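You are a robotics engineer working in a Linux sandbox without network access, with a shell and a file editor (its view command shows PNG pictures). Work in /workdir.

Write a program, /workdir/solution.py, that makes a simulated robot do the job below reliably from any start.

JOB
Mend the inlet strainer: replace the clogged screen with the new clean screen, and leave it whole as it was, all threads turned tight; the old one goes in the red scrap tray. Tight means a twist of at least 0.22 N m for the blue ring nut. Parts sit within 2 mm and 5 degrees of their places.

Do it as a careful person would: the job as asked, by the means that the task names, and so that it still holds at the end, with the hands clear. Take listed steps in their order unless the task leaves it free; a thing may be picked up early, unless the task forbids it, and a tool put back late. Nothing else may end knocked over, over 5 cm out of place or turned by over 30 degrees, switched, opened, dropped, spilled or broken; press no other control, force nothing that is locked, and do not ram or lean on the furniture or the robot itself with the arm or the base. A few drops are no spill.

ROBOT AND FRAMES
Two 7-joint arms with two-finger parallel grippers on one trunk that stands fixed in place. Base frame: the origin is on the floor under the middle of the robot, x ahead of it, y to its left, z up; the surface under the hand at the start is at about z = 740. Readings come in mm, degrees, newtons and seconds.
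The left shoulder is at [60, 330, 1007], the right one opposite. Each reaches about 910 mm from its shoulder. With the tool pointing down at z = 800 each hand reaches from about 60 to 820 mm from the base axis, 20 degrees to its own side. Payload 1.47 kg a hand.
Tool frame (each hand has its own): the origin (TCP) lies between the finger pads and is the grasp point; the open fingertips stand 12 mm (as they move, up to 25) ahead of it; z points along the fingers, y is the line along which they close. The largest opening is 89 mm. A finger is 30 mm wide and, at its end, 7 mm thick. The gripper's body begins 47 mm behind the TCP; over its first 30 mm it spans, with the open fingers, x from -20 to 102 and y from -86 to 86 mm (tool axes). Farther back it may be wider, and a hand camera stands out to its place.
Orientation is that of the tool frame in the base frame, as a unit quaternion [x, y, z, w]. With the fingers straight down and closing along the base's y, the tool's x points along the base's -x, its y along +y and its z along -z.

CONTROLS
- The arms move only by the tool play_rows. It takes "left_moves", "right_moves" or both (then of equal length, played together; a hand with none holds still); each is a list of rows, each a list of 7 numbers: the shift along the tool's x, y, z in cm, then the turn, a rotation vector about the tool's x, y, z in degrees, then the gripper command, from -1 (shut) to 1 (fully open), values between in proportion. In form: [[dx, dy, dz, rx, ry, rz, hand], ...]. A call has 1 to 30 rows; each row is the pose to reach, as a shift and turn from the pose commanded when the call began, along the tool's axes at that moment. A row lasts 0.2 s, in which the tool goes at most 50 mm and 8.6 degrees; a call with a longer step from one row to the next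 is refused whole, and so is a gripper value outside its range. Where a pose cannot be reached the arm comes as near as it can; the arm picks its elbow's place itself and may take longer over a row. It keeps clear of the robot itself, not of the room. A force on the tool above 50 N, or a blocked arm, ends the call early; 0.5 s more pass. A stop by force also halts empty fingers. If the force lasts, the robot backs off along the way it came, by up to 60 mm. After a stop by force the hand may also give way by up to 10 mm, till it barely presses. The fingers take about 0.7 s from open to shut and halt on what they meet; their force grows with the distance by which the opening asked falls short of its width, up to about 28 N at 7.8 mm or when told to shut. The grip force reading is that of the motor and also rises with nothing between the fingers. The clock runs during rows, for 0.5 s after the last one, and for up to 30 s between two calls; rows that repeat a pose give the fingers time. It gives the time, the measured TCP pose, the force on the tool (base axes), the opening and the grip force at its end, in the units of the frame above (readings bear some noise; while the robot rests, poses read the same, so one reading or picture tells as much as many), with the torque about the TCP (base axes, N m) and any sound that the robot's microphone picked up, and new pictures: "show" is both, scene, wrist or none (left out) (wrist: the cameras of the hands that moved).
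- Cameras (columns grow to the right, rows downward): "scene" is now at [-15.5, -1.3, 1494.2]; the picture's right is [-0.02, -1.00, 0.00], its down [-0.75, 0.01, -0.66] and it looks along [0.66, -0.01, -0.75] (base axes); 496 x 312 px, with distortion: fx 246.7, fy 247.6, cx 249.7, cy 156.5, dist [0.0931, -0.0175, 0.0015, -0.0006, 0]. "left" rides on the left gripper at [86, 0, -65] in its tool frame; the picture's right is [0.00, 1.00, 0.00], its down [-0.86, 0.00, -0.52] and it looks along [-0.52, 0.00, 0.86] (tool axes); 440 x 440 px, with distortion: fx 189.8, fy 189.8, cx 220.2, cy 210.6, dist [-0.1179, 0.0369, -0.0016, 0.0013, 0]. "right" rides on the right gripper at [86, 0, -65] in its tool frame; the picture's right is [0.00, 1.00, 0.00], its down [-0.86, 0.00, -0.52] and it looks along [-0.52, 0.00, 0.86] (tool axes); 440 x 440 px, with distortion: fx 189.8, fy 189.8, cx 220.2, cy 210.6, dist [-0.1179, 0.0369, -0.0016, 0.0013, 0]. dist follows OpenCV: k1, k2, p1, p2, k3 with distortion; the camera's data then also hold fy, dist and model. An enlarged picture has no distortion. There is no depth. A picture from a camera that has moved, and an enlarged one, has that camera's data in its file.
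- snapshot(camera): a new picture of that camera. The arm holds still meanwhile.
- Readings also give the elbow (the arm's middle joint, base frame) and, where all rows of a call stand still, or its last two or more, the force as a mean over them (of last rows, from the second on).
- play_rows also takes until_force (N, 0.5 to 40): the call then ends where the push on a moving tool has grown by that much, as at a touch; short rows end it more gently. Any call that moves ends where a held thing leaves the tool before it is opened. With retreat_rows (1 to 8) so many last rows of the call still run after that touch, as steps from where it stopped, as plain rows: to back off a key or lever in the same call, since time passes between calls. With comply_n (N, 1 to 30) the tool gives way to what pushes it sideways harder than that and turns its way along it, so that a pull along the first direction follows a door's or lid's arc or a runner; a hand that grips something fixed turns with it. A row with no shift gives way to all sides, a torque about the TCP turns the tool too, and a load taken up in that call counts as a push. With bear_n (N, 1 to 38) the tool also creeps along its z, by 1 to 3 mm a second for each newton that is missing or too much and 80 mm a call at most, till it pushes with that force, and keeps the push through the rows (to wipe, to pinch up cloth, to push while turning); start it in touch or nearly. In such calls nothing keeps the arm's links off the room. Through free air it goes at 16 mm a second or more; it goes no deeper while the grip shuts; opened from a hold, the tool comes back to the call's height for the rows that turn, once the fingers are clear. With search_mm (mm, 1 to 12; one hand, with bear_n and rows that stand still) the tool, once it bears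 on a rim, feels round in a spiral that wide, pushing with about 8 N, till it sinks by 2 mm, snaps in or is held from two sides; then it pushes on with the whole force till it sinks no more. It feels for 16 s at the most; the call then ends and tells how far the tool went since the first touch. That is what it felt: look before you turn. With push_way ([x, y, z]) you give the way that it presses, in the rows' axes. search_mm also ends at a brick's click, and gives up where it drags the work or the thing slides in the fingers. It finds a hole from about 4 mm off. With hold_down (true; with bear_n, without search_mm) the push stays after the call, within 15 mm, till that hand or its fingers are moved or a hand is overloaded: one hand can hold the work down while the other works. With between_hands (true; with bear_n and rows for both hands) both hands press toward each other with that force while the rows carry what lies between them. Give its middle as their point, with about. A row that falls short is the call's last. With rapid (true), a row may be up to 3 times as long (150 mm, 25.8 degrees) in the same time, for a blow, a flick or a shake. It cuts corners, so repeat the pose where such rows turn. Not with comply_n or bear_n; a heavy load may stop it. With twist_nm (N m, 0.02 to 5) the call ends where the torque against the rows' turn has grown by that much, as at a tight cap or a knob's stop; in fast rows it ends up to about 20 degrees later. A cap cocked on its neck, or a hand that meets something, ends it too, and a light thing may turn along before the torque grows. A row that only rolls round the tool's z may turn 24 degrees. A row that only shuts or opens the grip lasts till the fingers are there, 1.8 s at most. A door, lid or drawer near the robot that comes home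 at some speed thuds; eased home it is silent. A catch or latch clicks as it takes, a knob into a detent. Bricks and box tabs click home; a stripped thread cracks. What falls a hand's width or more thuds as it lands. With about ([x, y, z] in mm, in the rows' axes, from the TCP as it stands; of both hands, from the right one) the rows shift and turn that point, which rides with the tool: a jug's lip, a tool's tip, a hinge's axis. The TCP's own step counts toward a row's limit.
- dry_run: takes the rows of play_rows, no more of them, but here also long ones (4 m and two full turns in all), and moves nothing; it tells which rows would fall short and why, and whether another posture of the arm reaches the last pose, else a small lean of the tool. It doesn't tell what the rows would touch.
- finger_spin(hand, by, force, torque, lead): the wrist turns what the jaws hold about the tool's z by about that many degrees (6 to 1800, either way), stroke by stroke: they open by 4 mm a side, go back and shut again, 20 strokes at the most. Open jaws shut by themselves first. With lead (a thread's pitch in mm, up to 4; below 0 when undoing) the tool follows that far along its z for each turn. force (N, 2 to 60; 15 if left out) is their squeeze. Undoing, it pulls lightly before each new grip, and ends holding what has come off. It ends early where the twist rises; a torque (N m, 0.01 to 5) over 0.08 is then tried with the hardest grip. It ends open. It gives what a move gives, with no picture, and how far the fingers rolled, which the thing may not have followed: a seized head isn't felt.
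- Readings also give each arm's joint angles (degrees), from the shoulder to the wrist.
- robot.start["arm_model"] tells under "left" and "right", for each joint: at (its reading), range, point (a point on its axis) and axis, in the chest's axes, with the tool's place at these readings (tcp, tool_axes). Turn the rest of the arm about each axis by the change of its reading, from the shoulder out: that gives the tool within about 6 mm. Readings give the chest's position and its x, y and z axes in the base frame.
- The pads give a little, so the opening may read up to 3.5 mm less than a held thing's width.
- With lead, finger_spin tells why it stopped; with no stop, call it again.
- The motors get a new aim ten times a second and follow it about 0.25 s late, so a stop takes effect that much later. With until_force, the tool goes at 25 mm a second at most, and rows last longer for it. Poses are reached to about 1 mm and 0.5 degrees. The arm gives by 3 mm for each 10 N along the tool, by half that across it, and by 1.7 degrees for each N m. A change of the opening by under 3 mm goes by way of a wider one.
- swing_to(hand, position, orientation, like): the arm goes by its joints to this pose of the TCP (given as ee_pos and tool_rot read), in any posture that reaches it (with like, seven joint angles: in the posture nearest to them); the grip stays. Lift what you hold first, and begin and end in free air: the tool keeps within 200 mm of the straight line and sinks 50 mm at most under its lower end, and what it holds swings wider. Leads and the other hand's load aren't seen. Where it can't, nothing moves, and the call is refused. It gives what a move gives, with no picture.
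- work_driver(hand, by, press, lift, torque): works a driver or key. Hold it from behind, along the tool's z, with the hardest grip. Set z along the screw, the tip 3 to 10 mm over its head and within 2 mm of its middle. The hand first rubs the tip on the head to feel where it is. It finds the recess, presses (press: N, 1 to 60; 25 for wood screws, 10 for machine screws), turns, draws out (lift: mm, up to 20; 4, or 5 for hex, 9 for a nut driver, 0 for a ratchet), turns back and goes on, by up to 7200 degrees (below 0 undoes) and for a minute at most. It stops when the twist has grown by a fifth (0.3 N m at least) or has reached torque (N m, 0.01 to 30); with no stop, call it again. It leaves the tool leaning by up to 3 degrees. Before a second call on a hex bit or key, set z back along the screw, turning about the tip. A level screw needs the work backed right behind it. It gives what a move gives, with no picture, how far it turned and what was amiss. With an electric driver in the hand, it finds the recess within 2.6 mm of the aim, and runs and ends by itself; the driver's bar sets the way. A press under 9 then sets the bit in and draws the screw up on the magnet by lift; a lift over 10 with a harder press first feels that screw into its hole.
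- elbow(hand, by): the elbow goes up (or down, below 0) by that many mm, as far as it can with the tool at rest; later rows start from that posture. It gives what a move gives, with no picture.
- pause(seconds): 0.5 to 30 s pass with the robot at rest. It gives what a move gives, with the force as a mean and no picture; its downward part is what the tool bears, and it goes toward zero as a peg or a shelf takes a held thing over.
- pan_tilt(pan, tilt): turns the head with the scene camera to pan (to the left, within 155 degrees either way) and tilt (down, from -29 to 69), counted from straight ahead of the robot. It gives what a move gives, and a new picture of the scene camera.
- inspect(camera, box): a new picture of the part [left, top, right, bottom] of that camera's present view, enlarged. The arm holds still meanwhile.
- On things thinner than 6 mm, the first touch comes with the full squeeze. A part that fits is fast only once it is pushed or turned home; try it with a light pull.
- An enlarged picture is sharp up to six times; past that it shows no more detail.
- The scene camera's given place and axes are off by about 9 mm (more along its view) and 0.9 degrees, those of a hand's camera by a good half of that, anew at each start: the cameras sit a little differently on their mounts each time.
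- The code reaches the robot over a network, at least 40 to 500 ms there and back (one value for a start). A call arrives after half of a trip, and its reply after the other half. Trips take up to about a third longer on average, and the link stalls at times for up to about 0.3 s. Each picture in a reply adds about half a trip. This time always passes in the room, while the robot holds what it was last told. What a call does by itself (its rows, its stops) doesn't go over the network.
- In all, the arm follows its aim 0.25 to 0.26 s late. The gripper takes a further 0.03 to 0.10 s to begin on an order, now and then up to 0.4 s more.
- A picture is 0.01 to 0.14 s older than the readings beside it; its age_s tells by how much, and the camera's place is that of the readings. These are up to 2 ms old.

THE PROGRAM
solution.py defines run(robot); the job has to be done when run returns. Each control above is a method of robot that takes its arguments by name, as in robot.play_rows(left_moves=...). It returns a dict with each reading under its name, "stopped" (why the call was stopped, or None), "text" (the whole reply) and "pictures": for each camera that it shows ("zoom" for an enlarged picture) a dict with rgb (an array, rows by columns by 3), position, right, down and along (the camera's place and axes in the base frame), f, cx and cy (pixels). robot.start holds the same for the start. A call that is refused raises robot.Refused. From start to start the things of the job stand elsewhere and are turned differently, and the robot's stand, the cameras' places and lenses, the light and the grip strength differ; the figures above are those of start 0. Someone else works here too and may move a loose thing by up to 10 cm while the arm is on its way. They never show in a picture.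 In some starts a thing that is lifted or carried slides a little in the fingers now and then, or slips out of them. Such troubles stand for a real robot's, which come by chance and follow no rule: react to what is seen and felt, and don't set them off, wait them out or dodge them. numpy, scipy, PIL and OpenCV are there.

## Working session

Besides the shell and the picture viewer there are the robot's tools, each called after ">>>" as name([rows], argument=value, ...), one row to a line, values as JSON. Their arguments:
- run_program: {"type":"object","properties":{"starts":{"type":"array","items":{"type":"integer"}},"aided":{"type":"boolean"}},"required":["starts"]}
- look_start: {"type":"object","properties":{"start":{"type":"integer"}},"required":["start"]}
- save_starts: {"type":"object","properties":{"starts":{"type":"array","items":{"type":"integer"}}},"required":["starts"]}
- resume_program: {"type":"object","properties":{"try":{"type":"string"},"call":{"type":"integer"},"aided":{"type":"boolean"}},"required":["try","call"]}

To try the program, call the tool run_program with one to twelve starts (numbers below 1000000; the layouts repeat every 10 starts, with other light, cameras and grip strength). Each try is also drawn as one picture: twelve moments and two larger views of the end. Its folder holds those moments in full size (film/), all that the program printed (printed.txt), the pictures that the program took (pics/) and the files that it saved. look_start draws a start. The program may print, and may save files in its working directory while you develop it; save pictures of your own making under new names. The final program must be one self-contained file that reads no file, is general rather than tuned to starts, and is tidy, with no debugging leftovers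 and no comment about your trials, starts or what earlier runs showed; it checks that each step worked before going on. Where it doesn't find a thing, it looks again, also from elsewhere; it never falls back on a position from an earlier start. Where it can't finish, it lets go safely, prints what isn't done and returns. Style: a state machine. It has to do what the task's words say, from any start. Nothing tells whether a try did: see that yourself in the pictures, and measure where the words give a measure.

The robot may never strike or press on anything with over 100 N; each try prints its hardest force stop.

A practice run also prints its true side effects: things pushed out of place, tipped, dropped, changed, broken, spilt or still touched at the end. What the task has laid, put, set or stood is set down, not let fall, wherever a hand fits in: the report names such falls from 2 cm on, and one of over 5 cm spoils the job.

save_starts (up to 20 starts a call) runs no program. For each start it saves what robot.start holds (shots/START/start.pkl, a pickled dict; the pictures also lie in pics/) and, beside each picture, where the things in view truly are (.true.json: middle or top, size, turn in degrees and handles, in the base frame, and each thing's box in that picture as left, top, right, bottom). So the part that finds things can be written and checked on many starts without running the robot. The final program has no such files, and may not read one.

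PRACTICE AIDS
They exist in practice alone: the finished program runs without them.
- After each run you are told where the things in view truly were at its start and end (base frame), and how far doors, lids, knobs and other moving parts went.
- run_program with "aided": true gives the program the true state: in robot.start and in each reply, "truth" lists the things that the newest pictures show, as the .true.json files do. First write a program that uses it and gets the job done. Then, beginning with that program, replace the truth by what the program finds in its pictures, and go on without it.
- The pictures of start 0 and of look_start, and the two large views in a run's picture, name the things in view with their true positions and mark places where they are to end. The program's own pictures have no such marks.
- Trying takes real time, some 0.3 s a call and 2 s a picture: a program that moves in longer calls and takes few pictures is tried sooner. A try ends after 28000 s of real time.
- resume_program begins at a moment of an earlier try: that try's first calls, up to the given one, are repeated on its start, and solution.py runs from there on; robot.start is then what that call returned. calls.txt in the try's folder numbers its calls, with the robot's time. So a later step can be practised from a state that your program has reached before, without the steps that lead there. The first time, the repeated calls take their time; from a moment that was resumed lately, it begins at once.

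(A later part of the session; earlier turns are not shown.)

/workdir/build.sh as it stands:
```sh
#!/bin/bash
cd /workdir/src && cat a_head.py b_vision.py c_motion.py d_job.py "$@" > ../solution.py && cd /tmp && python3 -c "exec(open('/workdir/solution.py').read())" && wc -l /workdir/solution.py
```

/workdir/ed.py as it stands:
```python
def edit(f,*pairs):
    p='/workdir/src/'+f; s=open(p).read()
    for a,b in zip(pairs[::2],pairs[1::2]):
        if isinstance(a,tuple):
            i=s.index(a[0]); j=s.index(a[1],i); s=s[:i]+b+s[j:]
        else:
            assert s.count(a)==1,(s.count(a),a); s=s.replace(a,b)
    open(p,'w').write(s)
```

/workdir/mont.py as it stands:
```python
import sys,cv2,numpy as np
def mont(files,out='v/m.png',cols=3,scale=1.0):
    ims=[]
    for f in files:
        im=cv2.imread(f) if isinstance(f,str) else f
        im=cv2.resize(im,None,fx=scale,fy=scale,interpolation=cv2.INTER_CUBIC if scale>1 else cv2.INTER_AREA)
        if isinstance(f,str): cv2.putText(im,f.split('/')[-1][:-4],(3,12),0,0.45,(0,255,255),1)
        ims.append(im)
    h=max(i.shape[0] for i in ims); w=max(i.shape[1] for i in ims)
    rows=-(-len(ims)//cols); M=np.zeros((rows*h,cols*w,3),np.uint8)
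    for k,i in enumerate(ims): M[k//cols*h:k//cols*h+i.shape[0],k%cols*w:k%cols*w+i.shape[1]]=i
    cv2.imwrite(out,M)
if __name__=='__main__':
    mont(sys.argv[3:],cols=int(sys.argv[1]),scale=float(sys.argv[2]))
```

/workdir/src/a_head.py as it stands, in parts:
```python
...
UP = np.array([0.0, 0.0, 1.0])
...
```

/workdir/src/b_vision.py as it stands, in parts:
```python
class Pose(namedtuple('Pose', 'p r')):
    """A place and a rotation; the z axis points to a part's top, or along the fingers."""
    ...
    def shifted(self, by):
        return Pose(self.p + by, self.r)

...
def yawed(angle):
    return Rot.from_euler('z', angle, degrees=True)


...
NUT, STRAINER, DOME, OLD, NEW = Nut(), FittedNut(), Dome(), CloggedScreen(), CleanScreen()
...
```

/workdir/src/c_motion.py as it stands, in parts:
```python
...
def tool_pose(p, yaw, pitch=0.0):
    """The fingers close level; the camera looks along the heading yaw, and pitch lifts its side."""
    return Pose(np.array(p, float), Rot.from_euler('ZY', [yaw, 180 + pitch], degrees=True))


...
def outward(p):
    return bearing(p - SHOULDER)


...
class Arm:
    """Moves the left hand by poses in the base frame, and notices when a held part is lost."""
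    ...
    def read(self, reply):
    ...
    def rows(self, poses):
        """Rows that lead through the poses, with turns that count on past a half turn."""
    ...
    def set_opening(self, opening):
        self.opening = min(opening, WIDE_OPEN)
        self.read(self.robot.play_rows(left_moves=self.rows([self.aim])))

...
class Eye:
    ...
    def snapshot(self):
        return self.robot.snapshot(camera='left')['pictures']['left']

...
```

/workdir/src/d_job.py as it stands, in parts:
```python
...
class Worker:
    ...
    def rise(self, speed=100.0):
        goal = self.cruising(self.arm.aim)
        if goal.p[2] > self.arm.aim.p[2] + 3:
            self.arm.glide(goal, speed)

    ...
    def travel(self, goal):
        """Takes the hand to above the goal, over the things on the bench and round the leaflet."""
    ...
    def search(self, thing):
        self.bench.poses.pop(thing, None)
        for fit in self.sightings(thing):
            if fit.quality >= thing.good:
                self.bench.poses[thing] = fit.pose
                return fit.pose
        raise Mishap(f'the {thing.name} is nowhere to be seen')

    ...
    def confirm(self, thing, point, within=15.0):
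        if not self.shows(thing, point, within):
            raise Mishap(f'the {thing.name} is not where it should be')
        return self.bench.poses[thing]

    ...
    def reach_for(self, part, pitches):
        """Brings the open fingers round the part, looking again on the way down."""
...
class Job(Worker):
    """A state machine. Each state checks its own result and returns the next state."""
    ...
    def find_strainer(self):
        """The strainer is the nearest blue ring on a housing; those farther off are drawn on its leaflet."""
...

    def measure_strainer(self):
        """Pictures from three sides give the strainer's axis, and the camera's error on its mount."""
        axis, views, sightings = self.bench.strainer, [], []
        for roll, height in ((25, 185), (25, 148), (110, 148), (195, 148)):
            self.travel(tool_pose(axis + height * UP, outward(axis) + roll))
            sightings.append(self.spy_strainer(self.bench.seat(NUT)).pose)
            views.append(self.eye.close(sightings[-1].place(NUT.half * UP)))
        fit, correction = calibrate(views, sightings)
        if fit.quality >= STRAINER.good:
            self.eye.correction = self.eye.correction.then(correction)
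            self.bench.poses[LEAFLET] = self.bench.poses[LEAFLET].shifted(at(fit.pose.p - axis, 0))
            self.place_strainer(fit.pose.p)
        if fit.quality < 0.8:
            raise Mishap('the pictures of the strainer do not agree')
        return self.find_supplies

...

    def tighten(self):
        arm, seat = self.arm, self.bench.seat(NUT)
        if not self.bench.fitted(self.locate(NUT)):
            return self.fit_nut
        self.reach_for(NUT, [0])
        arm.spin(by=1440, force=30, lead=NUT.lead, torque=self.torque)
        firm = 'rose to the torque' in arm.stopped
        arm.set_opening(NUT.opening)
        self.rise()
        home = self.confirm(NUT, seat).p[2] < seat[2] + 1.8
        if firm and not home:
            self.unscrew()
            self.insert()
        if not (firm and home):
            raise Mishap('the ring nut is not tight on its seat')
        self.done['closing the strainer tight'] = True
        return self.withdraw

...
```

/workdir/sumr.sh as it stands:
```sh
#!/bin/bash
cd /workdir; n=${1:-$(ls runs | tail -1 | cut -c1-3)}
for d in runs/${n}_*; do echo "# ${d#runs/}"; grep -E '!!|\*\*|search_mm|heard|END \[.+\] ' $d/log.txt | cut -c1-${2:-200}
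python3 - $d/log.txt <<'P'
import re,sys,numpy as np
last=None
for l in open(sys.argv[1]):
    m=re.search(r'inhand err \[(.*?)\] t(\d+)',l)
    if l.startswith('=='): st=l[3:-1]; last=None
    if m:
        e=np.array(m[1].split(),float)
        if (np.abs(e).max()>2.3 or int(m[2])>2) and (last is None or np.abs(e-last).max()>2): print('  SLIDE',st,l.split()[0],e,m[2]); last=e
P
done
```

```bash
cd /workdir && python3 - <<'P'
from ed import edit
edit('d_job.py',
'''    def tighten(self):
        arm, seat = self.arm, self.bench.seat(NUT)
''','''    def nut_is_home(self):
        """Whether the nut is down on its seat. In doubt, it is measured again from two opposite sides."""
        seat, heights = self.bench.seat(NUT), []
        if self.confirm(NUT, seat).p[2] < seat[2] + 1.0:
            return True
        for roll in (25, 195):
            self.look_at_strainer(roll)
            heights.append(self.confirm(NUT, seat).p[2])
        return np.mean(heights) < seat[2] + 1.6

    def tighten(self):
        arm = self.arm
''',
"        home = self.confirm(NUT, seat).p[2] < seat[2] + 1.8\n","        home = self.nut_is_home()\n",
"            self.travel(tool_pose(axis + height * UP, outward(axis) + roll))\n","            self.look_at_strainer(roll, height)\n",
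'''    def measure_strainer(self):''','''    def look_at_strainer(self, roll, height=148):
        self.travel(tool_pose(self.bench.strainer + height * UP, outward(self.bench.strainer) + roll))

    def measure_strainer(self):''')
P
./build.sh z_dev.py; python3 - <<'P'
import glob,re,numpy as np
E=[]
for f in glob.glob('/workdir/runs/0*/log.txt'):
    s=open(f).read()
    m=re.search(r'rose to the torque.*?spy ring nut.*?err \[(.*?)\]',s,re.S)
    if m and int(f.split('/')[-2][:3])>=12: E.append(float(m[1].split()[2]))
print(len(E),np.mean(E),np.std(E),sorted(E)[-8:])
P
```

```text
1460 /workdir/solution.py
79 0.19493670886075953 0.33219589088109186 [0.6, 0.6, 0.6, 0.7, 0.7, 0.7, 0.9, 1.8]
```

>>> run_program(starts=[240,241,242,243,244,245,246,247,248,249,251,255], aided=true)

```text
start 240: the program ran to its end; ended at 325 s after 169 calls; force stops 0; side effects: none; picture: runs/042_start240/film.png
truly, at the start (base frame, mm): clean screen middle [563.0, 168.0, 765.0], turned -14.0 degrees; clear strainer dome middle [650.0, 160.0, 815.0], turned -90.0 degrees; blue ring nut middle [650.0, 160.0, 787.0], turned -90.0 degrees; clogged screen middle [650.0, 160.0, 811.0], turned -90.0 degrees; red scrap tray top [724.0, -39.0, 744.0], turned -103.0 degrees
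truly, at the end (base frame, mm): clean screen middle [650.0, 159.0, 811.0], turned -13.0 degrees; clear strainer dome middle [650.0, 160.0, 815.0], turned -87.0 degrees; blue ring nut middle [650.0, 160.0, 787.0], turned 33.0 degrees; clogged screen middle [725.0, -39.0, 769.0], turned 127.0 degrees; red scrap tray top [724.0, -39.0, 744.0], turned -103.0 degrees; red scrap tray middle [724.0, -39.0, 757.0], turned -103.0 degrees

start 241: the program ran to its end; ended at 325 s after 172 calls; force stops 0; side effects: none; picture: runs/042_start241/film.png
truly, at the start (base frame, mm): clean screen middle [561.0, 27.0, 765.0], turned 38.0 degrees; clear strainer dome middle [600.0, 110.0, 815.0], turned -90.0 degrees; blue ring nut middle [600.0, 110.0, 787.0], turned -90.0 degrees; clogged screen middle [600.0, 110.0, 811.0], turned -90.0 degrees; red scrap tray top [760.0, -83.0, 744.0], turned -72.0 degrees
truly, at the end (base frame, mm): clean screen middle [600.0, 109.0, 811.0], turned 47.0 degrees; clear strainer dome middle [600.0, 110.0, 815.0], turned -92.0 degrees; blue ring nut middle [600.0, 110.0, 787.0], turned 47.0 degrees; clogged screen middle [761.0, -83.0, 769.0], turned -178.0 degrees; red scrap tray top [760.0, -83.0, 744.0], turned -72.0 degrees; strainer leaflet middle [798.0, 235.0, 873.0], turned -100.0 degrees; red scrap tray middle [760.0, -83.0, 757.0], turned -72.0 degrees

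start 242: the program ran to its end; ended at 405 s after 170 calls; force stops 0; side effects: none; picture: runs/042_start242/film.png
truly, at the start (base frame, mm): clean screen middle [681.0, 241.0, 765.0], turned 104.0 degrees; clear strainer dome middle [600.0, 160.0, 815.0], turned -90.0 degrees; blue ring nut middle [600.0, 160.0, 787.0], turned -90.0 degrees; clogged screen middle [600.0, 160.0, 811.0], turned -90.0 degrees; red scrap tray top [557.0, -11.0, 744.0], turned -109.0 degrees; red scrap tray middle [557.0, -11.0, 757.0], turned -109.0 degrees
truly, at the end (base frame, mm): clean screen middle [600.0, 160.0, 811.0], turned 95.0 degrees; clear strainer dome middle [600.0, 161.0, 815.0], turned -94.0 degrees; blue ring nut middle [600.0, 160.0, 787.0], turned 66.0 degrees; clogged screen middle [556.0, -11.0, 769.0], turned -117.0 degrees; red scrap tray top [557.0, -11.0, 744.0], turned -109.0 degrees; red scrap tray middle [557.0, -11.0, 757.0], turned -109.0 degrees; strainer leaflet middle [887.0, 111.0, 873.0], turned -97.0 degrees

start 243: the program ran to its end; ended at 319 s after 164 calls; force stops 0; side effects: none; picture: runs/042_start243/film.png
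truly, at the start (base frame, mm): clean screen middle [533.0, 154.0, 765.0], turned -9.0 degrees; clear strainer dome middle [650.0, 110.0, 815.0], turned -90.0 degrees; blue ring nut middle [650.0, 110.0, 787.0], turned -90.0 degrees; clogged screen middle [650.0, 110.0, 811.0], turned -90.0 degrees; red scrap tray top [612.0, -109.0, 744.0], turned -116.0 degrees; red scrap tray middle [612.0, -109.0, 757.0], turned -116.0 degrees
truly, at the end (base frame, mm): clean screen middle [650.0, 110.0, 811.0], turned -9.0 degrees; clear strainer dome middle [650.0, 110.0, 815.0], turned -75.0 degrees; blue ring nut middle [650.0, 110.0, 787.0], turned 58.0 degrees; clogged screen middle [613.0, -108.0, 769.0], turned -158.0 degrees; red scrap tray top [612.0, -109.0, 744.0], turned -116.0 degrees; red scrap tray middle [612.0, -109.0, 757.0], turned -116.0 degrees

start 244: the program ran to its end; ended at 318 s after 169 calls; force stops 0; side effects: none; picture: runs/042_start244/film.png
truly, at the start (base frame, mm): clean screen middle [687.0, 61.0, 765.0], turned 70.0 degrees; clear strainer dome middle [700.0, 160.0, 815.0], turned -90.0 degrees; blue ring nut middle [700.0, 160.0, 787.0], turned -90.0 degrees; clogged screen middle [700.0, 160.0, 811.0], turned -90.0 degrees; red scrap tray top [697.0, -61.0, 744.0], turned 102.0 degrees; red scrap tray middle [697.0, -61.0, 757.0], turned 102.0 degrees
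truly, at the end (base frame, mm): clean screen middle [701.0, 160.0, 811.0], turned 78.0 degrees; clear strainer dome middle [700.0, 160.0, 815.0], turned -89.0 degrees; blue ring nut middle [700.0, 160.0, 787.0], turned 45.0 degrees; clogged screen middle [697.0, -61.0, 769.0], turned -167.0 degrees; red scrap tray top [697.0, -61.0, 744.0], turned 102.0 degrees; red scrap tray middle [697.0, -61.0, 757.0], turned 102.0 degrees

start 245: the program ran to its end; ended at 426 s after 167 calls; force stops 0; side effects: none; picture: runs/042_start245/film.png
truly, at the start (base frame, mm): clean screen middle [664.0, 182.0, 765.0], turned -133.0 degrees; clear strainer dome middle [650.0, 110.0, 815.0], turned -90.0 degrees; blue ring nut middle [650.0, 110.0, 787.0], turned -90.0 degrees; clogged screen middle [650.0, 110.0, 811.0], turned -90.0 degrees; red scrap tray top [562.0, -34.0, 744.0], turned 161.0 degrees; red scrap tray middle [562.0, -34.0, 757.0], turned 161.0 degrees
truly, at the end (base frame, mm): clean screen middle [650.0, 109.0, 811.0], turned -140.0 degrees; clear strainer dome middle [650.0, 109.0, 815.0], turned -91.0 degrees; blue ring nut middle [650.0, 110.0, 787.0], turned 35.0 degrees; clogged screen middle [563.0, -35.0, 769.0], turned -106.0 degrees; red scrap tray top [562.0, -34.0, 744.0], turned 161.0 degrees; red scrap tray middle [562.0, -34.0, 757.0], turned 161.0 degrees; strainer leaflet middle [860.0, 179.0, 873.0], turned -89.0 degrees

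start 246: the program ran to its end; ended at 366 s after 166 calls; force stops 0; side effects: none; picture: runs/042_start246/film.png
truly, at the start (base frame, mm): clean screen middle [588.0, -63.0, 765.0], turned -2.0 degrees; clear strainer dome middle [700.0, 110.0, 815.0], turned -90.0 degrees; blue ring nut middle [700.0, 110.0, 787.0], turned -90.0 degrees; clogged screen middle [700.0, 110.0, 811.0], turned -90.0 degrees; red scrap tray top [754.0, -84.0, 744.0], turned -102.0 degrees; red scrap tray middle [754.0, -84.0, 757.0], turned -102.0 degrees
truly, at the end (base frame, mm): clean screen middle [701.0, 110.0, 811.0], turned 15.0 degrees; clear strainer dome middle [700.0, 110.0, 815.0], turned -90.0 degrees; blue ring nut middle [700.0, 110.0, 787.0], turned 55.0 degrees; clogged screen middle [754.0, -85.0, 769.0], turned -171.0 degrees; red scrap tray top [754.0, -84.0, 744.0], turned -102.0 degrees; red scrap tray middle [754.0, -84.0, 757.0], turned -102.0 degrees

start 247: the program ran to its end; ended at 358 s after 168 calls; force stops 0; side effects: none; picture: runs/042_start247/film.png
truly, at the start (base frame, mm): clean screen middle [710.0, 42.0, 765.0], turned -64.0 degrees; clear strainer dome middle [600.0, 110.0, 815.0], turned -90.0 degrees; blue ring nut middle [600.0, 110.0, 787.0], turned -90.0 degrees; clogged screen middle [600.0, 110.0, 811.0], turned -90.0 degrees; red scrap tray top [461.0, -74.0, 744.0], turned -101.0 degrees; red scrap tray middle [461.0, -74.0, 757.0], turned -101.0 degrees
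truly, at the end (base frame, mm): clean screen middle [600.0, 109.0, 811.0], turned -62.0 degrees; clear strainer dome middle [600.0, 109.0, 815.0], turned -89.0 degrees; blue ring nut middle [600.0, 110.0, 787.0], turned 58.0 degrees; clogged screen middle [460.0, -74.0, 769.0], turned -113.0 degrees; red scrap tray top [461.0, -74.0, 744.0], turned -101.0 degrees; red scrap tray middle [461.0, -74.0, 757.0], turned -101.0 degrees; strainer leaflet middle [896.0, 134.0, 873.0], turned -89.0 degrees

start 248: the program ran to its end; ended at 332 s after 166 calls; force stops 0; side effects: none; picture: runs/042_start248/film.png
truly, at the start (base frame, mm): clean screen middle [614.0, 66.0, 765.0], turned -11.0 degrees; clear strainer dome middle [650.0, 160.0, 815.0], turned -90.0 degrees; blue ring nut middle [650.0, 160.0, 787.0], turned -90.0 degrees; clogged screen middle [650.0, 160.0, 811.0], turned -90.0 degrees; red scrap tray top [657.0, -71.0, 744.0], turned -105.0 degrees; red scrap tray middle [657.0, -71.0, 757.0], turned -105.0 degrees
truly, at the end (base frame, mm): clean screen middle [650.0, 159.0, 811.0], turned -2.0 degrees; clear strainer dome middle [650.0, 160.0, 815.0], turned -99.0 degrees; blue ring nut middle [650.0, 160.0, 787.0], turned 71.0 degrees; clogged screen middle [658.0, -70.0, 769.0], turned -177.0 degrees; red scrap tray top [657.0, -71.0, 744.0], turned -105.0 degrees; red scrap tray middle [657.0, -71.0, 757.0], turned -105.0 degrees

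start 249: the program ran to its end; ended at 339 s after 173 calls; force stops 0; side effects: none; picture: runs/042_start249/film.png
truly, at the start (base frame, mm): clean screen middle [500.0, 177.0, 765.0], turned 19.0 degrees; clear strainer dome middle [600.0, 160.0, 815.0], turned -90.0 degrees; blue ring nut middle [600.0, 160.0, 787.0], turned -90.0 degrees; clogged screen middle [600.0, 160.0, 811.0], turned -90.0 degrees; red scrap tray top [492.0, -8.0, 744.0], turned -24.0 degrees; red scrap tray middle [492.0, -8.0, 757.0], turned -24.0 degrees
truly, at the end (base frame, mm): clean screen middle [601.0, 160.0, 811.0], turned 24.0 degrees; clear strainer dome middle [600.0, 160.0, 815.0], turned -88.0 degrees; blue ring nut middle [600.0, 160.0, 787.0], turned 43.0 degrees; clogged screen middle [492.0, -8.0, 769.0], turned -110.0 degrees; red scrap tray top [492.0, -8.0, 744.0], turned -24.0 degrees; red scrap tray middle [492.0, -8.0, 757.0], turned -24.0 degrees; strainer leaflet middle [849.0, 294.0, 873.0], turned -84.0 degrees

start 251: the program ran to its end; ended at 380 s after 168 calls; force stops 0; side effects: none; picture: runs/042_start251/film.png
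truly, at the start (base frame, mm): clean screen middle [561.0, 27.0, 765.0], turned 38.0 degrees; clear strainer dome middle [600.0, 110.0, 815.0], turned -90.0 degrees; blue ring nut middle [600.0, 110.0, 787.0], turned -90.0 degrees; clogged screen middle [600.0, 110.0, 811.0], turned -90.0 degrees; red scrap tray top [760.0, -83.0, 744.0], turned -72.0 degrees
truly, at the end (base frame, mm): clean screen middle [600.0, 109.0, 811.0], turned 47.0 degrees; clear strainer dome middle [600.0, 110.0, 815.0], turned -41.0 degrees; blue ring nut middle [600.0, 110.0, 787.0], turned 45.0 degrees; clogged screen middle [761.0, -83.0, 769.0], turned -178.0 degrees; red scrap tray top [760.0, -84.0, 744.0], turned -72.0 degrees; strainer leaflet middle [798.0, 235.0, 873.0], turned -100.0 degrees; red scrap tray middle [760.0, -84.0, 757.0], turned -72.0 degrees

start 255: the program ran to its end; ended at 389 s after 167 calls; force stops 0; side effects: none; picture: runs/042_start255/film.png
truly, at the start (base frame, mm): clean screen middle [664.0, 182.0, 765.0], turned -133.0 degrees; clear strainer dome middle [650.0, 110.0, 815.0], turned -90.0 degrees; blue ring nut middle [650.0, 110.0, 787.0], turned -90.0 degrees; clogged screen middle [650.0, 110.0, 811.0], turned -90.0 degrees; red scrap tray top [562.0, -34.0, 744.0], turned 161.0 degrees; red scrap tray middle [562.0, -34.0, 757.0], turned 161.0 degrees
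truly, at the end (base frame, mm): clean screen middle [650.0, 110.0, 811.0], turned -139.0 degrees; clear strainer dome middle [650.0, 110.0, 815.0], turned -51.0 degrees; blue ring nut middle [650.0, 110.0, 787.0], turned 15.0 degrees; clogged screen middle [561.0, -35.0, 769.0], turned -106.0 degrees; red scrap tray top [562.0, -34.0, 744.0], turned 161.0 degrees; red scrap tray middle [562.0, -34.0, 757.0], turned 161.0 degrees; strainer leaflet middle [860.0, 179.0, 873.0], turned -89.0 degrees
```

```bash
cd /workdir && ./sumr.sh "" 130 | grep -v "SLIDE\|True gap"
```

```text
# 042_start240
  ** ADOPT ring nut [ 0.2  0.  -4.1] 0.3 err [ 0.   0.1 -0.3]
  ** ADOPT dome [0.4 0.  2.8] 0.2 err [ 0.3  0.8 -0.4]
# 042_start241
# 042_start242
  ** ADOPT ring nut [-1.5  0.   2.4] 0.2 err [ 1.8 -0.9  0.1]
# 042_start243
# 042_start244
# 042_start245
  ** ADOPT ring nut [ 1.2  0.  -7.4] 0.3 err [ 0.3 -0.5  0.2]
  ** ADOPT dome [0.7 0.  5. ] 0.5 err [0.6 0.4 0.5]
  ** ADOPT dome [-0.1  0.   4.5] 0.4 err [ 0.5  0.2 -0.2]
# 042_start246
# 042_start247
# 042_start248
# 042_start249
  ** ADOPT dome [1.7 0.  5.1] 0.2 err [ 0.2 -0.2  0. ]
  ** ADOPT dome [0.5 0.  2.1] 0.0 err [ 0.1  0.1 -0.2]
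# 042_start251
# 042_start255
  ** ADOPT ring nut [-0.6  0.   2.1] 0.6 err [ 0.7 -0.  -0.3]
```

```bash
cd /workdir && cat > src/z_probe.py <<'P'
_sp=Arm.spin; _first=[1]
def _spin(s,**k):
    if _first and k['by']<0: _first.clear(); k['by']=-400
    _sp(s,**k)
Arm.spin=_spin
_cf=Job.confirm; _once=[1]
def _confirm(s,thing,point,*a,**k):
    import inspect
    p=_cf(s,thing,point,*a,**k)
    if _once and inspect.stack()[1].function=='nut_is_home': _once.clear(); return p.shifted(2*UP)
    return p
Job.confirm=_confirm
P
./build.sh z_dev.py z_probe.py
```

```text
1472 /workdir/solution.py
```

>>> run_program(starts=[261], aided=true)

```text
start 261: the program ran to its end; ended at 430 s after 226 calls; force stops 0; side effects: none; picture: runs/043_start261/film.png
truly, at the start (base frame, mm): clean screen middle [561.0, 27.0, 765.0], turned 38.0 degrees; clear strainer dome middle [600.0, 110.0, 815.0], turned -90.0 degrees; blue ring nut middle [600.0, 110.0, 787.0], turned -90.0 degrees; clogged screen middle [600.0, 110.0, 811.0], turned -90.0 degrees; red scrap tray top [760.0, -83.0, 744.0], turned -72.0 degrees
truly, at the end (base frame, mm): clean screen middle [601.0, 110.0, 811.0], turned 51.0 degrees; clear strainer dome middle [600.0, 110.0, 815.0], turned -3.0 degrees; blue ring nut middle [600.0, 110.0, 787.0], turned 15.0 degrees; clogged screen middle [760.0, -83.0, 769.0], turned 172.0 degrees; red scrap tray top [760.0, -83.0, 744.0], turned -72.0 degrees; strainer leaflet middle [798.0, 236.0, 873.0], turned -100.0 degrees; red scrap tray middle [760.0, -83.0, 757.0], turned -72.0 degrees
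```

```bash
cd /workdir && grep -m1 -A6 finge runs/043_start261/log.txt | cut -c1-190; grep finge runs/043_start261/log.txt | cut -c1-190;  tail -9 runs/043_start261/log.txt | cut -c1-150
```

```text
   38 finge 72.0 [599.6 109.8 806.9] y-138 p-0.1 J48 f [-0.6 -0.4 -0.3] w 72.3   ['fingers rolled: -400.0', 'strokes: 4']
   39 play_ 73.8 [599.6 109.7 807.1] y-138 p-0.1 J48 f [ 0.2 -0.5 -0.2] w 58.2   
   40 play_ until_force 75.2 [599.6 109.7 807.1] y-138 p-0.1 J48 f [ 0.7 -0.8  0.2] w 58.2 inhand err [-0.9 -0.   0.4] t0 stopped in row 4 (left hand): TOUCH; t 
   41 play_ 76.5 [599.6 109.8 807.1] y-138 p-0.1 J48 f [ 0.  -2.4  0.3] w 58.2 inhand err [-1.   0.   0.4] t0  
   42 play_ 77.6 [599.9 110.6 807.4] y-138 p-0.1 J48 f [0.3 0.5 0.2] w 73.6   
!! MISHAP the ring nut has not come off its thread
== recover
   38 finge 72.0 [599.6 109.8 806.9] y-138 p-0.1 J48 f [-0.6 -0.4 -0.3] w 72.3   ['fingers rolled: -400.0', 'strokes: 4']
   54 finge 124.2 [600.3 109.6 814.9] y-17 p0.2 J166 f [-0.1 -0.8  0.4] w 57.5  it has come off its thread and is still held ['fingers rolled: -450.0', 'strokes: 4']
!! MISHAP the dome is not between the fingers
   213 finge 411.3 [600.4 110.7 803.9] y47 p0.0 J-99 f [ 0.2 -1.   0.8] w 72.8  the twist at the wrist rose to the torque asked for ['fingers rolled: 691.0', 'strokes: 6']
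   218 play_ 417.8 [600.5 110.7 887.5] y3 p-0.1 J-142 f [ 0.5 -0.2  1.2] w 81.9   
   219 swing 418.6 [600.7 110.6 888.3] y3 p-0.1 J-142 f [ 1.2 -0.3  1. ] w 81.9   
  spy ring nut [600.4 110.2 787. ] -> True [600.5 110.4 787.1] 0 q 1.0 [0.25, 1.0] err [0.5 0.4 0.1]
   222 play_ 425.9 [600.2 109.7 888.2] y-196 p-0.1 J9 f [-0.5  0.  -0.9] w 81.9   
   223 play_ 427.5 [600.5 109.7 888.2] y-187 p-0.1 J17 f [ 0.7  0.1 -0.1] w 81.9   
  spy ring nut [600.4 110.2 787. ] -> True [600.1 109.8 787.2] 0 q 1.0 [0.29, 1.0] err [ 0.1 -0.2  0.2]
== withdraw
   226 play_ 430.3 [ 480.   120.5 1001. ] y-191 p-0.1 J15 f [ 0.4  0.3 -0.4] w 81.9   
END [] cpu 20
```

```bash
cd /workdir && grep -B7 -A8 "dome is not between" runs/043_start261/log.txt | cut -c1-175; ./sumr.sh 043 120; grep -h -B1 "MISHAP.*\(not between\|left the tool\)" $(ls runs/0*/log.txt | grep -v -f <(grep -l INJECT runs/0*/log.txt)) | grep inhand | cut -c1-150
```

```text
  spy dome [600.4 110.2 815. ] -> True [600.7 109.9 815.1] 0 q 0.92 [0.34, 0.92] err [ 0.7 -0.1  0.1]
   73 play_ 152.2 [600.3 110.  870.8] y-47 p0.2 J140 f [ 0.6 -0.2 -0.6] w 61.8   
  spy dome [600.7 109.9 815.1] -> True [600.6 109.8 815.2] 0 q 0.94 [0.39, 0.94] err [ 0.6 -0.2  0.2]
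   75 play_ until_force 155.9 [600.6 110.1 822.1] y-47 p0.2 J138 f [-0.4  0.9  0.4] w 61.8   
   76 play_ 157.2 [600.5 110.1 822.3] y-47 p0.1 J138 f [ 0.  -0.2  0.6] w 36.5   
   77 play_ 160.4 [600.5 110.  906.3] y-47 p0.2 J142 f [-0.3 -0.6 -0.2] w 36.5 inhand err [-0.   0.3  0.2] t0  
   79 play_ 163.1 [518.9 270.2 905.1] y-32 p0.1 J151 f [ 0.2 -0.6 -0.2] w 11.6 inhand err [-30.8 -50.1 134.1] t86  ['heard: thud']
!! MISHAP the dome is not between the fingers
== recover
   80 pause 165.3 [519.  270.2 905. ] y-32 p0.1 J151 f [-0.6  0.5  0.6] w 0.0   
== remove_dome
  spy dome [515.7 216.4 765. ] -> True [518.  211.  760.7] 94 q 1.0 [1.0] err [ 0.  -0.  -0.3]
== scrap_screen
   84 play_ 169.4 [599.9 109.4 883.3] y-77 p34.9 J125 f [-0.3  0.4  0.4] w 47.8   
  spy clogged screen [600.4 110.2 811. ] -> True [600.2 110.4 813.1] 0 q 0.88 [0.35, 0.88] err [0.2 0.4 2.1]
   86 play_ 170.9 [600.5 110.8 870.4] y-77 p35.0 J126 f [ 0.  -0.2 -0.5] w 47.8   
# 043_start261
!! MISHAP the ring nut has not come off its thread
   79 play_ 163.1 [518.9 270.2 905.1] y-32 p0.1 J151 f [ 0.2 -0.6 -0.2] w 11.6 inhand err [-30.8 -50.1 134.1] t86  ['hea
!! MISHAP the dome is not between the fingers
  ** ADOPT clogged screen [-4.6  0.   0.9] 0.2 err [-0.4  0.4 -0.2]
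  ** PECKS clean screen 2 True gap -0.5
  SLIDE remove_dome 79 [-30.8 -50.1 134.1] 86
  SLIDE scrap_screen 92 [-4.8  0.1  1.5] 0
  SLIDE scrap_screen 103 [ 1.   0.4 -3.6] 0
  SLIDE fit_dome 136 [0.6 0.3 1. ] 94
   45 play_ 374.1 [409.  195.1 821.1] y-155 p60.0 J127 f [-0.6  0.   0.8] w 0.0 inhand err [-88.9  21.2 -65. ] t180 stopped in row 8 (left hand): the 
   65 play_ 420.9 [415.3 206.7 891.3] y-245 p52.0 J23 f [-0.1  0.5 -1. ] w 0.0 inhand err [-248.6  -24.4 -108. ] t94 stopped in row 30 (left hand): th
   58 play_ 149.0 [570.1 319.9 822.1] y-26 p0.2 J140 f [-0.6  1.1 -0.1] w 0.1 inhand err [50.  17.8 53.9] t94 stopped in row 8 (left hand): the held t
   79 play_ 163.1 [518.9 270.2 905.1] y-32 p0.1 J151 f [ 0.2 -0.6 -0.2] w 11.6 inhand err [-30.8 -50.1 134.1] t86  ['heard: thud']
```

```bash
cd /workdir && ./build.sh && awk 'length>120{print FNR": "length}' solution.py; grep -nE "truth|open\(|pickle|debug|trial|_log" solution.py; cp solution.py clean_v2.py; md5sum solution.py
```

```text
1376 /workdir/solution.py
ed43580be334bf9f1b4566ecb1afe31f  solution.py
```

>>> run_program(starts=[2000,2001,2002,2003,2004,2005,2006,2007,2008,2009,2013,2014])

```text
start 2000: the program ran to its end; ended at 338 s after 174 calls; force stops 0; side effects: none; picture: runs/044_start2000/film.png
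truly, at the start (base frame, mm): clean screen middle [562.0, 168.0, 765.0], turned -14.0 degrees; clear strainer dome middle [650.0, 160.0, 815.0], turned -90.0 degrees; blue ring nut middle [650.0, 160.0, 787.0], turned -90.0 degrees; clogged screen middle [650.0, 160.0, 811.0], turned -90.0 degrees; red scrap tray top [724.0, -39.0, 744.0], turned -103.0 degrees
truly, at the end (base frame, mm): clean screen middle [650.0, 160.0, 811.0], turned -12.0 degrees; clear strainer dome middle [650.0, 160.0, 815.0], turned -90.0 degrees; blue ring nut middle [650.0, 160.0, 787.0], turned 56.0 degrees; clogged screen middle [726.0, -39.0, 769.0], turned 137.0 degrees; red scrap tray top [724.0, -39.0, 744.0], turned -103.0 degrees; red scrap tray middle [724.0, -39.0, 757.0], turned -103.0 degrees

start 2001: the program ran to its end; ended at 320 s after 168 calls; force stops 0; side effects: none; picture: runs/044_start2001/film.png
truly, at the start (base frame, mm): clean screen middle [561.0, 27.0, 765.0], turned 38.0 degrees; clear strainer dome middle [600.0, 110.0, 815.0], turned -90.0 degrees; blue ring nut middle [600.0, 110.0, 787.0], turned -90.0 degrees; clogged screen middle [600.0, 110.0, 811.0], turned -90.0 degrees; red scrap tray top [760.0, -83.0, 744.0], turned -72.0 degrees
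truly, at the end (base frame, mm): clean screen middle [600.0, 110.0, 811.0], turned 46.0 degrees; clear strainer dome middle [600.0, 109.0, 815.0], turned -90.0 degrees; blue ring nut middle [600.0, 110.0, 787.0], turned 66.0 degrees; clogged screen middle [761.0, -83.0, 769.0], turned 171.0 degrees; red scrap tray top [760.0, -83.0, 744.0], turned -72.0 degrees; strainer leaflet middle [798.0, 236.0, 873.0], turned -100.0 degrees; red scrap tray middle [760.0, -83.0, 757.0], turned -72.0 degrees

start 2002: the program ran to its end; ended at 322 s after 170 calls; force stops 0; side effects: none; picture: runs/044_start2002/film.png
truly, at the start (base frame, mm): clean screen middle [681.0, 241.0, 765.0], turned 104.0 degrees; clear strainer dome middle [600.0, 160.0, 815.0], turned -90.0 degrees; blue ring nut middle [600.0, 160.0, 787.0], turned -90.0 degrees; clogged screen middle [600.0, 160.0, 811.0], turned -90.0 degrees; red scrap tray top [557.0, -11.0, 744.0], turned -109.0 degrees; red scrap tray middle [557.0, -11.0, 757.0], turned -109.0 degrees; nozzle cap middle [520.0, 690.0, 751.0], turned -30.0 degrees; nozzle cap middle [595.0, 690.0, 751.0], turned 0.0 degrees
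truly, at the end (base frame, mm): clean screen middle [600.0, 160.0, 811.0], turned 94.0 degrees; clear strainer dome middle [600.0, 160.0, 815.0], turned -94.0 degrees; blue ring nut middle [600.0, 160.0, 787.0], turned 49.0 degrees; clogged screen middle [556.0, -12.0, 769.0], turned -117.0 degrees; red scrap tray top [557.0, -11.0, 744.0], turned -109.0 degrees; red scrap tray middle [557.0, -11.0, 757.0], turned -109.0 degrees; strainer leaflet middle [887.0, 111.0, 873.0], turned -97.0 degrees

start 2003: the program ran to its end; ended at 357 s after 165 calls; force stops 0; side effects: none; picture: runs/044_start2003/film.png
truly, at the start (base frame, mm): clean screen middle [533.0, 154.0, 765.0], turned -9.0 degrees; clear strainer dome middle [650.0, 110.0, 815.0], turned -90.0 degrees; blue ring nut middle [650.0, 110.0, 787.0], turned -90.0 degrees; clogged screen middle [650.0, 110.0, 811.0], turned -90.0 degrees; red scrap tray top [612.0, -109.0, 744.0], turned -116.0 degrees; red scrap tray middle [612.0, -109.0, 757.0], turned -116.0 degrees
truly, at the end (base frame, mm): clean screen middle [650.0, 110.0, 811.0], turned -10.0 degrees; clear strainer dome middle [650.0, 110.0, 815.0], turned -90.0 degrees; blue ring nut middle [650.0, 110.0, 787.0], turned 57.0 degrees; clogged screen middle [611.0, -109.0, 769.0], turned -155.0 degrees; red scrap tray top [612.0, -109.0, 744.0], turned -116.0 degrees; red scrap tray middle [612.0, -109.0, 757.0], turned -116.0 degrees

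start 2004: the program ran to its end; ended at 369 s after 185 calls; force stops 0; side effects: none; picture: runs/044_start2004/film.png
truly, at the start (base frame, mm): clean screen middle [687.0, 61.0, 765.0], turned 70.0 degrees; clear strainer dome middle [700.0, 160.0, 815.0], turned -90.0 degrees; blue ring nut middle [700.0, 160.0, 787.0], turned -90.0 degrees; clogged screen middle [700.0, 160.0, 811.0], turned -90.0 degrees; red scrap tray top [697.0, -61.0, 744.0], turned 102.0 degrees; red scrap tray middle [697.0, -61.0, 757.0], turned 102.0 degrees
truly, at the end (base frame, mm): clean screen middle [700.0, 160.0, 811.0], turned 79.0 degrees; clear strainer dome middle [700.0, 160.0, 815.0], turned -95.0 degrees; blue ring nut middle [700.0, 160.0, 787.0], turned 105.0 degrees; clogged screen middle [697.0, -62.0, 769.0], turned -167.0 degrees; red scrap tray top [697.0, -61.0, 744.0], turned 102.0 degrees; red scrap tray middle [697.0, -61.0, 757.0], turned 102.0 degrees

start 2005: the program ran to its end; ended at 339 s after 169 calls; force stops 0; side effects: none; picture: runs/044_start2005/film.png
truly, at the start (base frame, mm): clean screen middle [664.0, 182.0, 765.0], turned -133.0 degrees; clear strainer dome middle [650.0, 110.0, 815.0], turned -90.0 degrees; blue ring nut middle [650.0, 110.0, 787.0], turned -90.0 degrees; clogged screen middle [650.0, 110.0, 811.0], turned -90.0 degrees; red scrap tray top [562.0, -34.0, 744.0], turned 161.0 degrees; red scrap tray middle [562.0, -34.0, 757.0], turned 161.0 degrees
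truly, at the end (base frame, mm): clean screen middle [650.0, 110.0, 811.0], turned -140.0 degrees; clear strainer dome middle [650.0, 110.0, 815.0], turned -90.0 degrees; blue ring nut middle [650.0, 110.0, 787.0], turned 6.0 degrees; clogged screen middle [563.0, -34.0, 769.0], turned -105.0 degrees; red scrap tray top [562.0, -34.0, 744.0], turned 161.0 degrees; red scrap tray middle [562.0, -34.0, 757.0], turned 161.0 degrees; strainer leaflet middle [860.0, 179.0, 873.0], turned -89.0 degrees

start 2006: the program ran to its end; ended at 366 s after 164 calls; force stops 0; side effects: none; picture: runs/044_start2006/film.png
truly, at the start (base frame, mm): clean screen middle [588.0, -63.0, 765.0], turned -2.0 degrees; clear strainer dome middle [700.0, 110.0, 815.0], turned -90.0 degrees; blue ring nut middle [700.0, 110.0, 787.0], turned -90.0 degrees; clogged screen middle [700.0, 110.0, 811.0], turned -90.0 degrees; red scrap tray top [754.0, -84.0, 744.0], turned -102.0 degrees
truly, at the end (base frame, mm): clean screen middle [700.0, 109.0, 811.0], turned 15.0 degrees; clear strainer dome middle [700.0, 110.0, 815.0], turned -90.0 degrees; blue ring nut middle [700.0, 110.0, 787.0], turned 53.0 degrees; clogged screen middle [756.0, -84.0, 769.0], turned -172.0 degrees; red scrap tray top [754.0, -84.0, 744.0], turned -102.0 degrees; red scrap tray middle [754.0, -84.0, 757.0], turned -102.0 degrees

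start 2007: the program ran to its end; ended at 324 s after 168 calls; force stops 0; side effects: none; picture: runs/044_start2007/film.png
truly, at the start (base frame, mm): clean screen middle [710.0, 42.0, 765.0], turned -64.0 degrees; clear strainer dome middle [600.0, 110.0, 815.0], turned -90.0 degrees; blue ring nut middle [600.0, 110.0, 787.0], turned -90.0 degrees; clogged screen middle [600.0, 110.0, 811.0], turned -90.0 degrees; red scrap tray top [461.0, -74.0, 744.0], turned -101.0 degrees; red scrap tray middle [461.0, -74.0, 757.0], turned -101.0 degrees
truly, at the end (base frame, mm): clean screen middle [600.0, 109.0, 811.0], turned -61.0 degrees; clear strainer dome middle [600.0, 110.0, 815.0], turned -90.0 degrees; blue ring nut middle [600.0, 110.0, 787.0], turned 108.0 degrees; clogged screen middle [461.0, -76.0, 769.0], turned -113.0 degrees; red scrap tray top [461.0, -74.0, 744.0], turned -101.0 degrees; red scrap tray middle [461.0, -74.0, 757.0], turned -101.0 degrees; strainer leaflet middle [896.0, 134.0, 873.0], turned -89.0 degrees

start 2008: the program ran to its end; ended at 373 s after 166 calls; force stops 0; side effects: none; picture: runs/044_start2008/film.png
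truly, at the start (base frame, mm): clean screen middle [614.0, 66.0, 765.0], turned -11.0 degrees; clear strainer dome middle [650.0, 160.0, 815.0], turned -90.0 degrees; blue ring nut middle [650.0, 160.0, 787.0], turned -90.0 degrees; clogged screen middle [650.0, 160.0, 811.0], turned -90.0 degrees; red scrap tray top [657.0, -71.0, 744.0], turned -105.0 degrees; red scrap tray middle [657.0, -71.0, 757.0], turned -105.0 degrees
truly, at the end (base frame, mm): clean screen middle [650.0, 160.0, 811.0], turned 1.0 degrees; clear strainer dome middle [650.0, 160.0, 815.0], turned -145.0 degrees; blue ring nut middle [650.0, 160.0, 787.0], turned 78.0 degrees; clogged screen middle [658.0, -71.0, 769.0], turned -178.0 degrees; red scrap tray top [657.0, -71.0, 744.0], turned -105.0 degrees; red scrap tray middle [657.0, -71.0, 757.0], turned -105.0 degrees

start 2009: the program ran to its end; ended at 334 s after 174 calls; force stops 0; side effects: none; picture: runs/044_start2009/film.png
truly, at the start (base frame, mm): clean screen middle [500.0, 177.0, 765.0], turned 19.0 degrees; clear strainer dome middle [600.0, 160.0, 815.0], turned -90.0 degrees; blue ring nut middle [600.0, 160.0, 787.0], turned -90.0 degrees; clogged screen middle [600.0, 160.0, 811.0], turned -90.0 degrees; red scrap tray top [492.0, -8.0, 744.0], turned -24.0 degrees; red scrap tray middle [492.0, -8.0, 757.0], turned -24.0 degrees
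truly, at the end (base frame, mm): clean screen middle [600.0, 160.0, 811.0], turned 21.0 degrees; clear strainer dome middle [600.0, 160.0, 815.0], turned -89.0 degrees; blue ring nut middle [600.0, 160.0, 787.0], turned 13.0 degrees; clogged screen middle [492.0, -9.0, 769.0], turned -111.0 degrees; red scrap tray top [492.0, -8.0, 744.0], turned -24.0 degrees; red scrap tray middle [492.0, -8.0, 757.0], turned -24.0 degrees; strainer leaflet middle [849.0, 294.0, 873.0], turned -84.0 degrees

start 2013: the program ran to its end; ended at 340 s after 166 calls; force stops 0; side effects: none; picture: runs/044_start2013/film.png
truly, at the start (base frame, mm): clean screen middle [533.0, 154.0, 765.0], turned -9.0 degrees; clear strainer dome middle [650.0, 110.0, 815.0], turned -90.0 degrees; blue ring nut middle [650.0, 110.0, 787.0], turned -90.0 degrees; clogged screen middle [650.0, 110.0, 811.0], turned -90.0 degrees; red scrap tray top [612.0, -109.0, 744.0], turned -116.0 degrees; red scrap tray middle [612.0, -109.0, 757.0], turned -116.0 degrees
truly, at the end (base frame, mm): clean screen middle [650.0, 110.0, 811.0], turned -10.0 degrees; clear strainer dome middle [650.0, 109.0, 815.0], turned -70.0 degrees; blue ring nut middle [650.0, 110.0, 787.0], turned 56.0 degrees; clogged screen middle [612.0, -109.0, 769.0], turned -158.0 degrees; red scrap tray top [612.0, -109.0, 744.0], turned -116.0 degrees; red scrap tray middle [612.0, -109.0, 757.0], turned -116.0 degrees

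start 2014: the program ran to its end; ended at 322 s after 169 calls; force stops 0; side effects: none; picture: runs/044_start2014/film.png
truly, at the start (base frame, mm): clean screen middle [687.0, 61.0, 765.0], turned 70.0 degrees; clear strainer dome middle [700.0, 160.0, 815.0], turned -90.0 degrees; blue ring nut middle [700.0, 160.0, 787.0], turned -90.0 degrees; clogged screen middle [700.0, 160.0, 811.0], turned -90.0 degrees; red scrap tray top [697.0, -61.0, 744.0], turned 102.0 degrees; red scrap tray middle [697.0, -61.0, 757.0], turned 102.0 degrees
truly, at the end (base frame, mm): clean screen middle [700.0, 159.0, 811.0], turned 78.0 degrees; clear strainer dome middle [700.0, 160.0, 815.0], turned -90.0 degrees; blue ring nut middle [700.0, 160.0, 787.0], turned 44.0 degrees; clogged screen middle [697.0, -61.0, 769.0], turned -167.0 degrees; red scrap tray top [697.0, -61.0, 744.0], turned 102.0 degrees; red scrap tray middle [697.0, -61.0, 757.0], turned 102.0 degrees
```

```bash
cd /workdir && cat runs/044_*/printed.txt | wc -c; for d in runs/044_*; do echo -n "${d##*start}: pauses=$(grep pause $d/calls.txt | cut -d' ' -f1 | tr '\n' ',') spins=$(grep -c finger $d/calls.txt); "; done; echo
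cat > retry_pics.py <<'P'
import sys,glob
from mont import mont
fs=[]
for d in sorted(glob.glob(f'runs/{sys.argv[1]}_*')):
    pics=[p for p in sorted(glob.glob(d+'/pics/*.png')) if '/000_' not in p]; k=0
    for l in open(d+'/calls.txt'):
        if 'inspect' in l or 'snapshot' in l: k+=1
        if 'pause' in l: print(d,l.strip()); fs+=pics[k-2:k+2]
mont(fs,cols=4,scale=0.5)
P
python3 retry_pics.py 044
cat > src/z_probe.py <<'P'
def run(robot):
    robot.start={**robot.pause(seconds=0.5),'pictures':robot.snapshot(camera='left')['pictures']}
    s=Job(robot); s.find_strainer(); s.measure_strainer()
    a=s.arm; s.reach_for(NUT,[0]); a.set_opening(0); base=a.aim
    for ang in [0,0.5,1,1.5,2,2.5,3,4,6,9]:
        p=Pose(base.p,yawed(ang)*base.r)
        r=robot.play_rows(left_moves=a.rows([p]*3),show='wrist'); a.aim=p; a.read(r)
        print(ang,r['left_ft_torque'][2],[t['yaw'] for t in r['truth'] if t['name']=='blue ring nut'][:1],end=' | ')
    a.set_opening(82); s.rise()
P
./build.sh z_probe.py
```

```text
0
2000: pauses= spins=2; 2001: pauses= spins=2; 2002: pauses= spins=2; 2003: pauses= spins=2; 2004: pauses=123, spins=2; 2005: pauses= spins=2; 2006: pauses= spins=2; 2007: pauses= spins=2; 2008: pauses= spins=2; 2009: pauses= spins=2; 2013: pauses= spins=2; 2014: pauses= spins=2; 
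runs/044_start2004 123 219.2 s pause
1385 /workdir/solution.py
```

View /workdir/v/m.png

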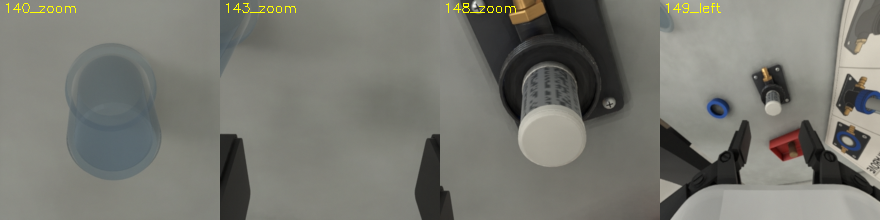

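>>> resume_program(try="044_start2007", call=168, aided=true)

```text
start 2007: the program ran to its end; ended at 368 s after 43 calls; force stops 0; side effects: none; picture: runs/045_start2007/film.png
truly, at the start (base frame, mm): clean screen middle [710.0, 42.0, 765.0], turned -64.0 degrees; clear strainer dome middle [600.0, 110.0, 815.0], turned -90.0 degrees; blue ring nut middle [600.0, 110.0, 787.0], turned -90.0 degrees; clogged screen middle [600.0, 110.0, 811.0], turned -90.0 degrees; red scrap tray top [461.0, -74.0, 744.0], turned -101.0 degrees; red scrap tray middle [461.0, -74.0, 757.0], turned -101.0 degrees
truly, at the end (base frame, mm): clean screen middle [600.0, 109.0, 811.0], turned -61.0 degrees; clear strainer dome middle [600.0, 110.0, 815.0], turned -90.0 degrees; blue ring nut middle [600.0, 110.0, 787.0], turned 116.0 degrees; clogged screen middle [461.0, -76.0, 769.0], turned -113.0 degrees; red scrap tray top [461.0, -74.0, 744.0], turned -101.0 degrees; red scrap tray middle [461.0, -74.0, 757.0], turned -101.0 degrees; strainer leaflet middle [896.0, 134.0, 873.0], turned -89.0 degrees
0 0.02 [108.0] | 0.5 -0.27 [108.0] | 1 -0.35 [108.0] | 1.5 -0.39 [108.0] | 2 -0.38 [109.0] | 2.5 -0.39 [110.0] | 3 -0.34 [110.0] | 4 -0.28 [111.0] | 6 -0.27 [113.0] | 9 -0.26 [116.0] |
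```

>>> resume_program(try="044_start2005", call=169, aided=true)

```text
start 2005: the program ran to its end; ended at 384 s after 43 calls; force stops 0; side effects: none; picture: runs/046_start2005/film.png
truly, at the start (base frame, mm): clean screen middle [664.0, 182.0, 765.0], turned -133.0 degrees; clear strainer dome middle [650.0, 110.0, 815.0], turned -90.0 degrees; blue ring nut middle [650.0, 110.0, 787.0], turned -90.0 degrees; clogged screen middle [650.0, 110.0, 811.0], turned -90.0 degrees; red scrap tray top [562.0, -34.0, 744.0], turned 161.0 degrees; red scrap tray middle [562.0, -34.0, 757.0], turned 161.0 degrees
truly, at the end (base frame, mm): clean screen middle [650.0, 110.0, 811.0], turned -140.0 degrees; clear strainer dome middle [650.0, 110.0, 815.0], turned -90.0 degrees; blue ring nut middle [650.0, 110.0, 787.0], turned 14.0 degrees; clogged screen middle [563.0, -34.0, 769.0], turned -105.0 degrees; red scrap tray top [562.0, -34.0, 744.0], turned 161.0 degrees; red scrap tray middle [562.0, -34.0, 757.0], turned 161.0 degrees; strainer leaflet middle [860.0, 179.0, 873.0], turned -89.0 degrees
0 -0.02 [6.0] | 0.5 0.01 [6.0] | 1 -0.23 [6.0] | 1.5 -0.32 [7.0] | 2 -0.36 [7.0] | 2.5 -0.28 [8.0] | 3 -0.29 [8.0] | 4 -0.35 [9.0] | 6 -0.32 [11.0] | 9 -0.29 [14.0] |
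```

```bash
cd /workdir && ./build.sh && md5sum solution.py
```

```text
1376 /workdir/solution.py
ed43580be334bf9f1b4566ecb1afe31f  solution.py
```

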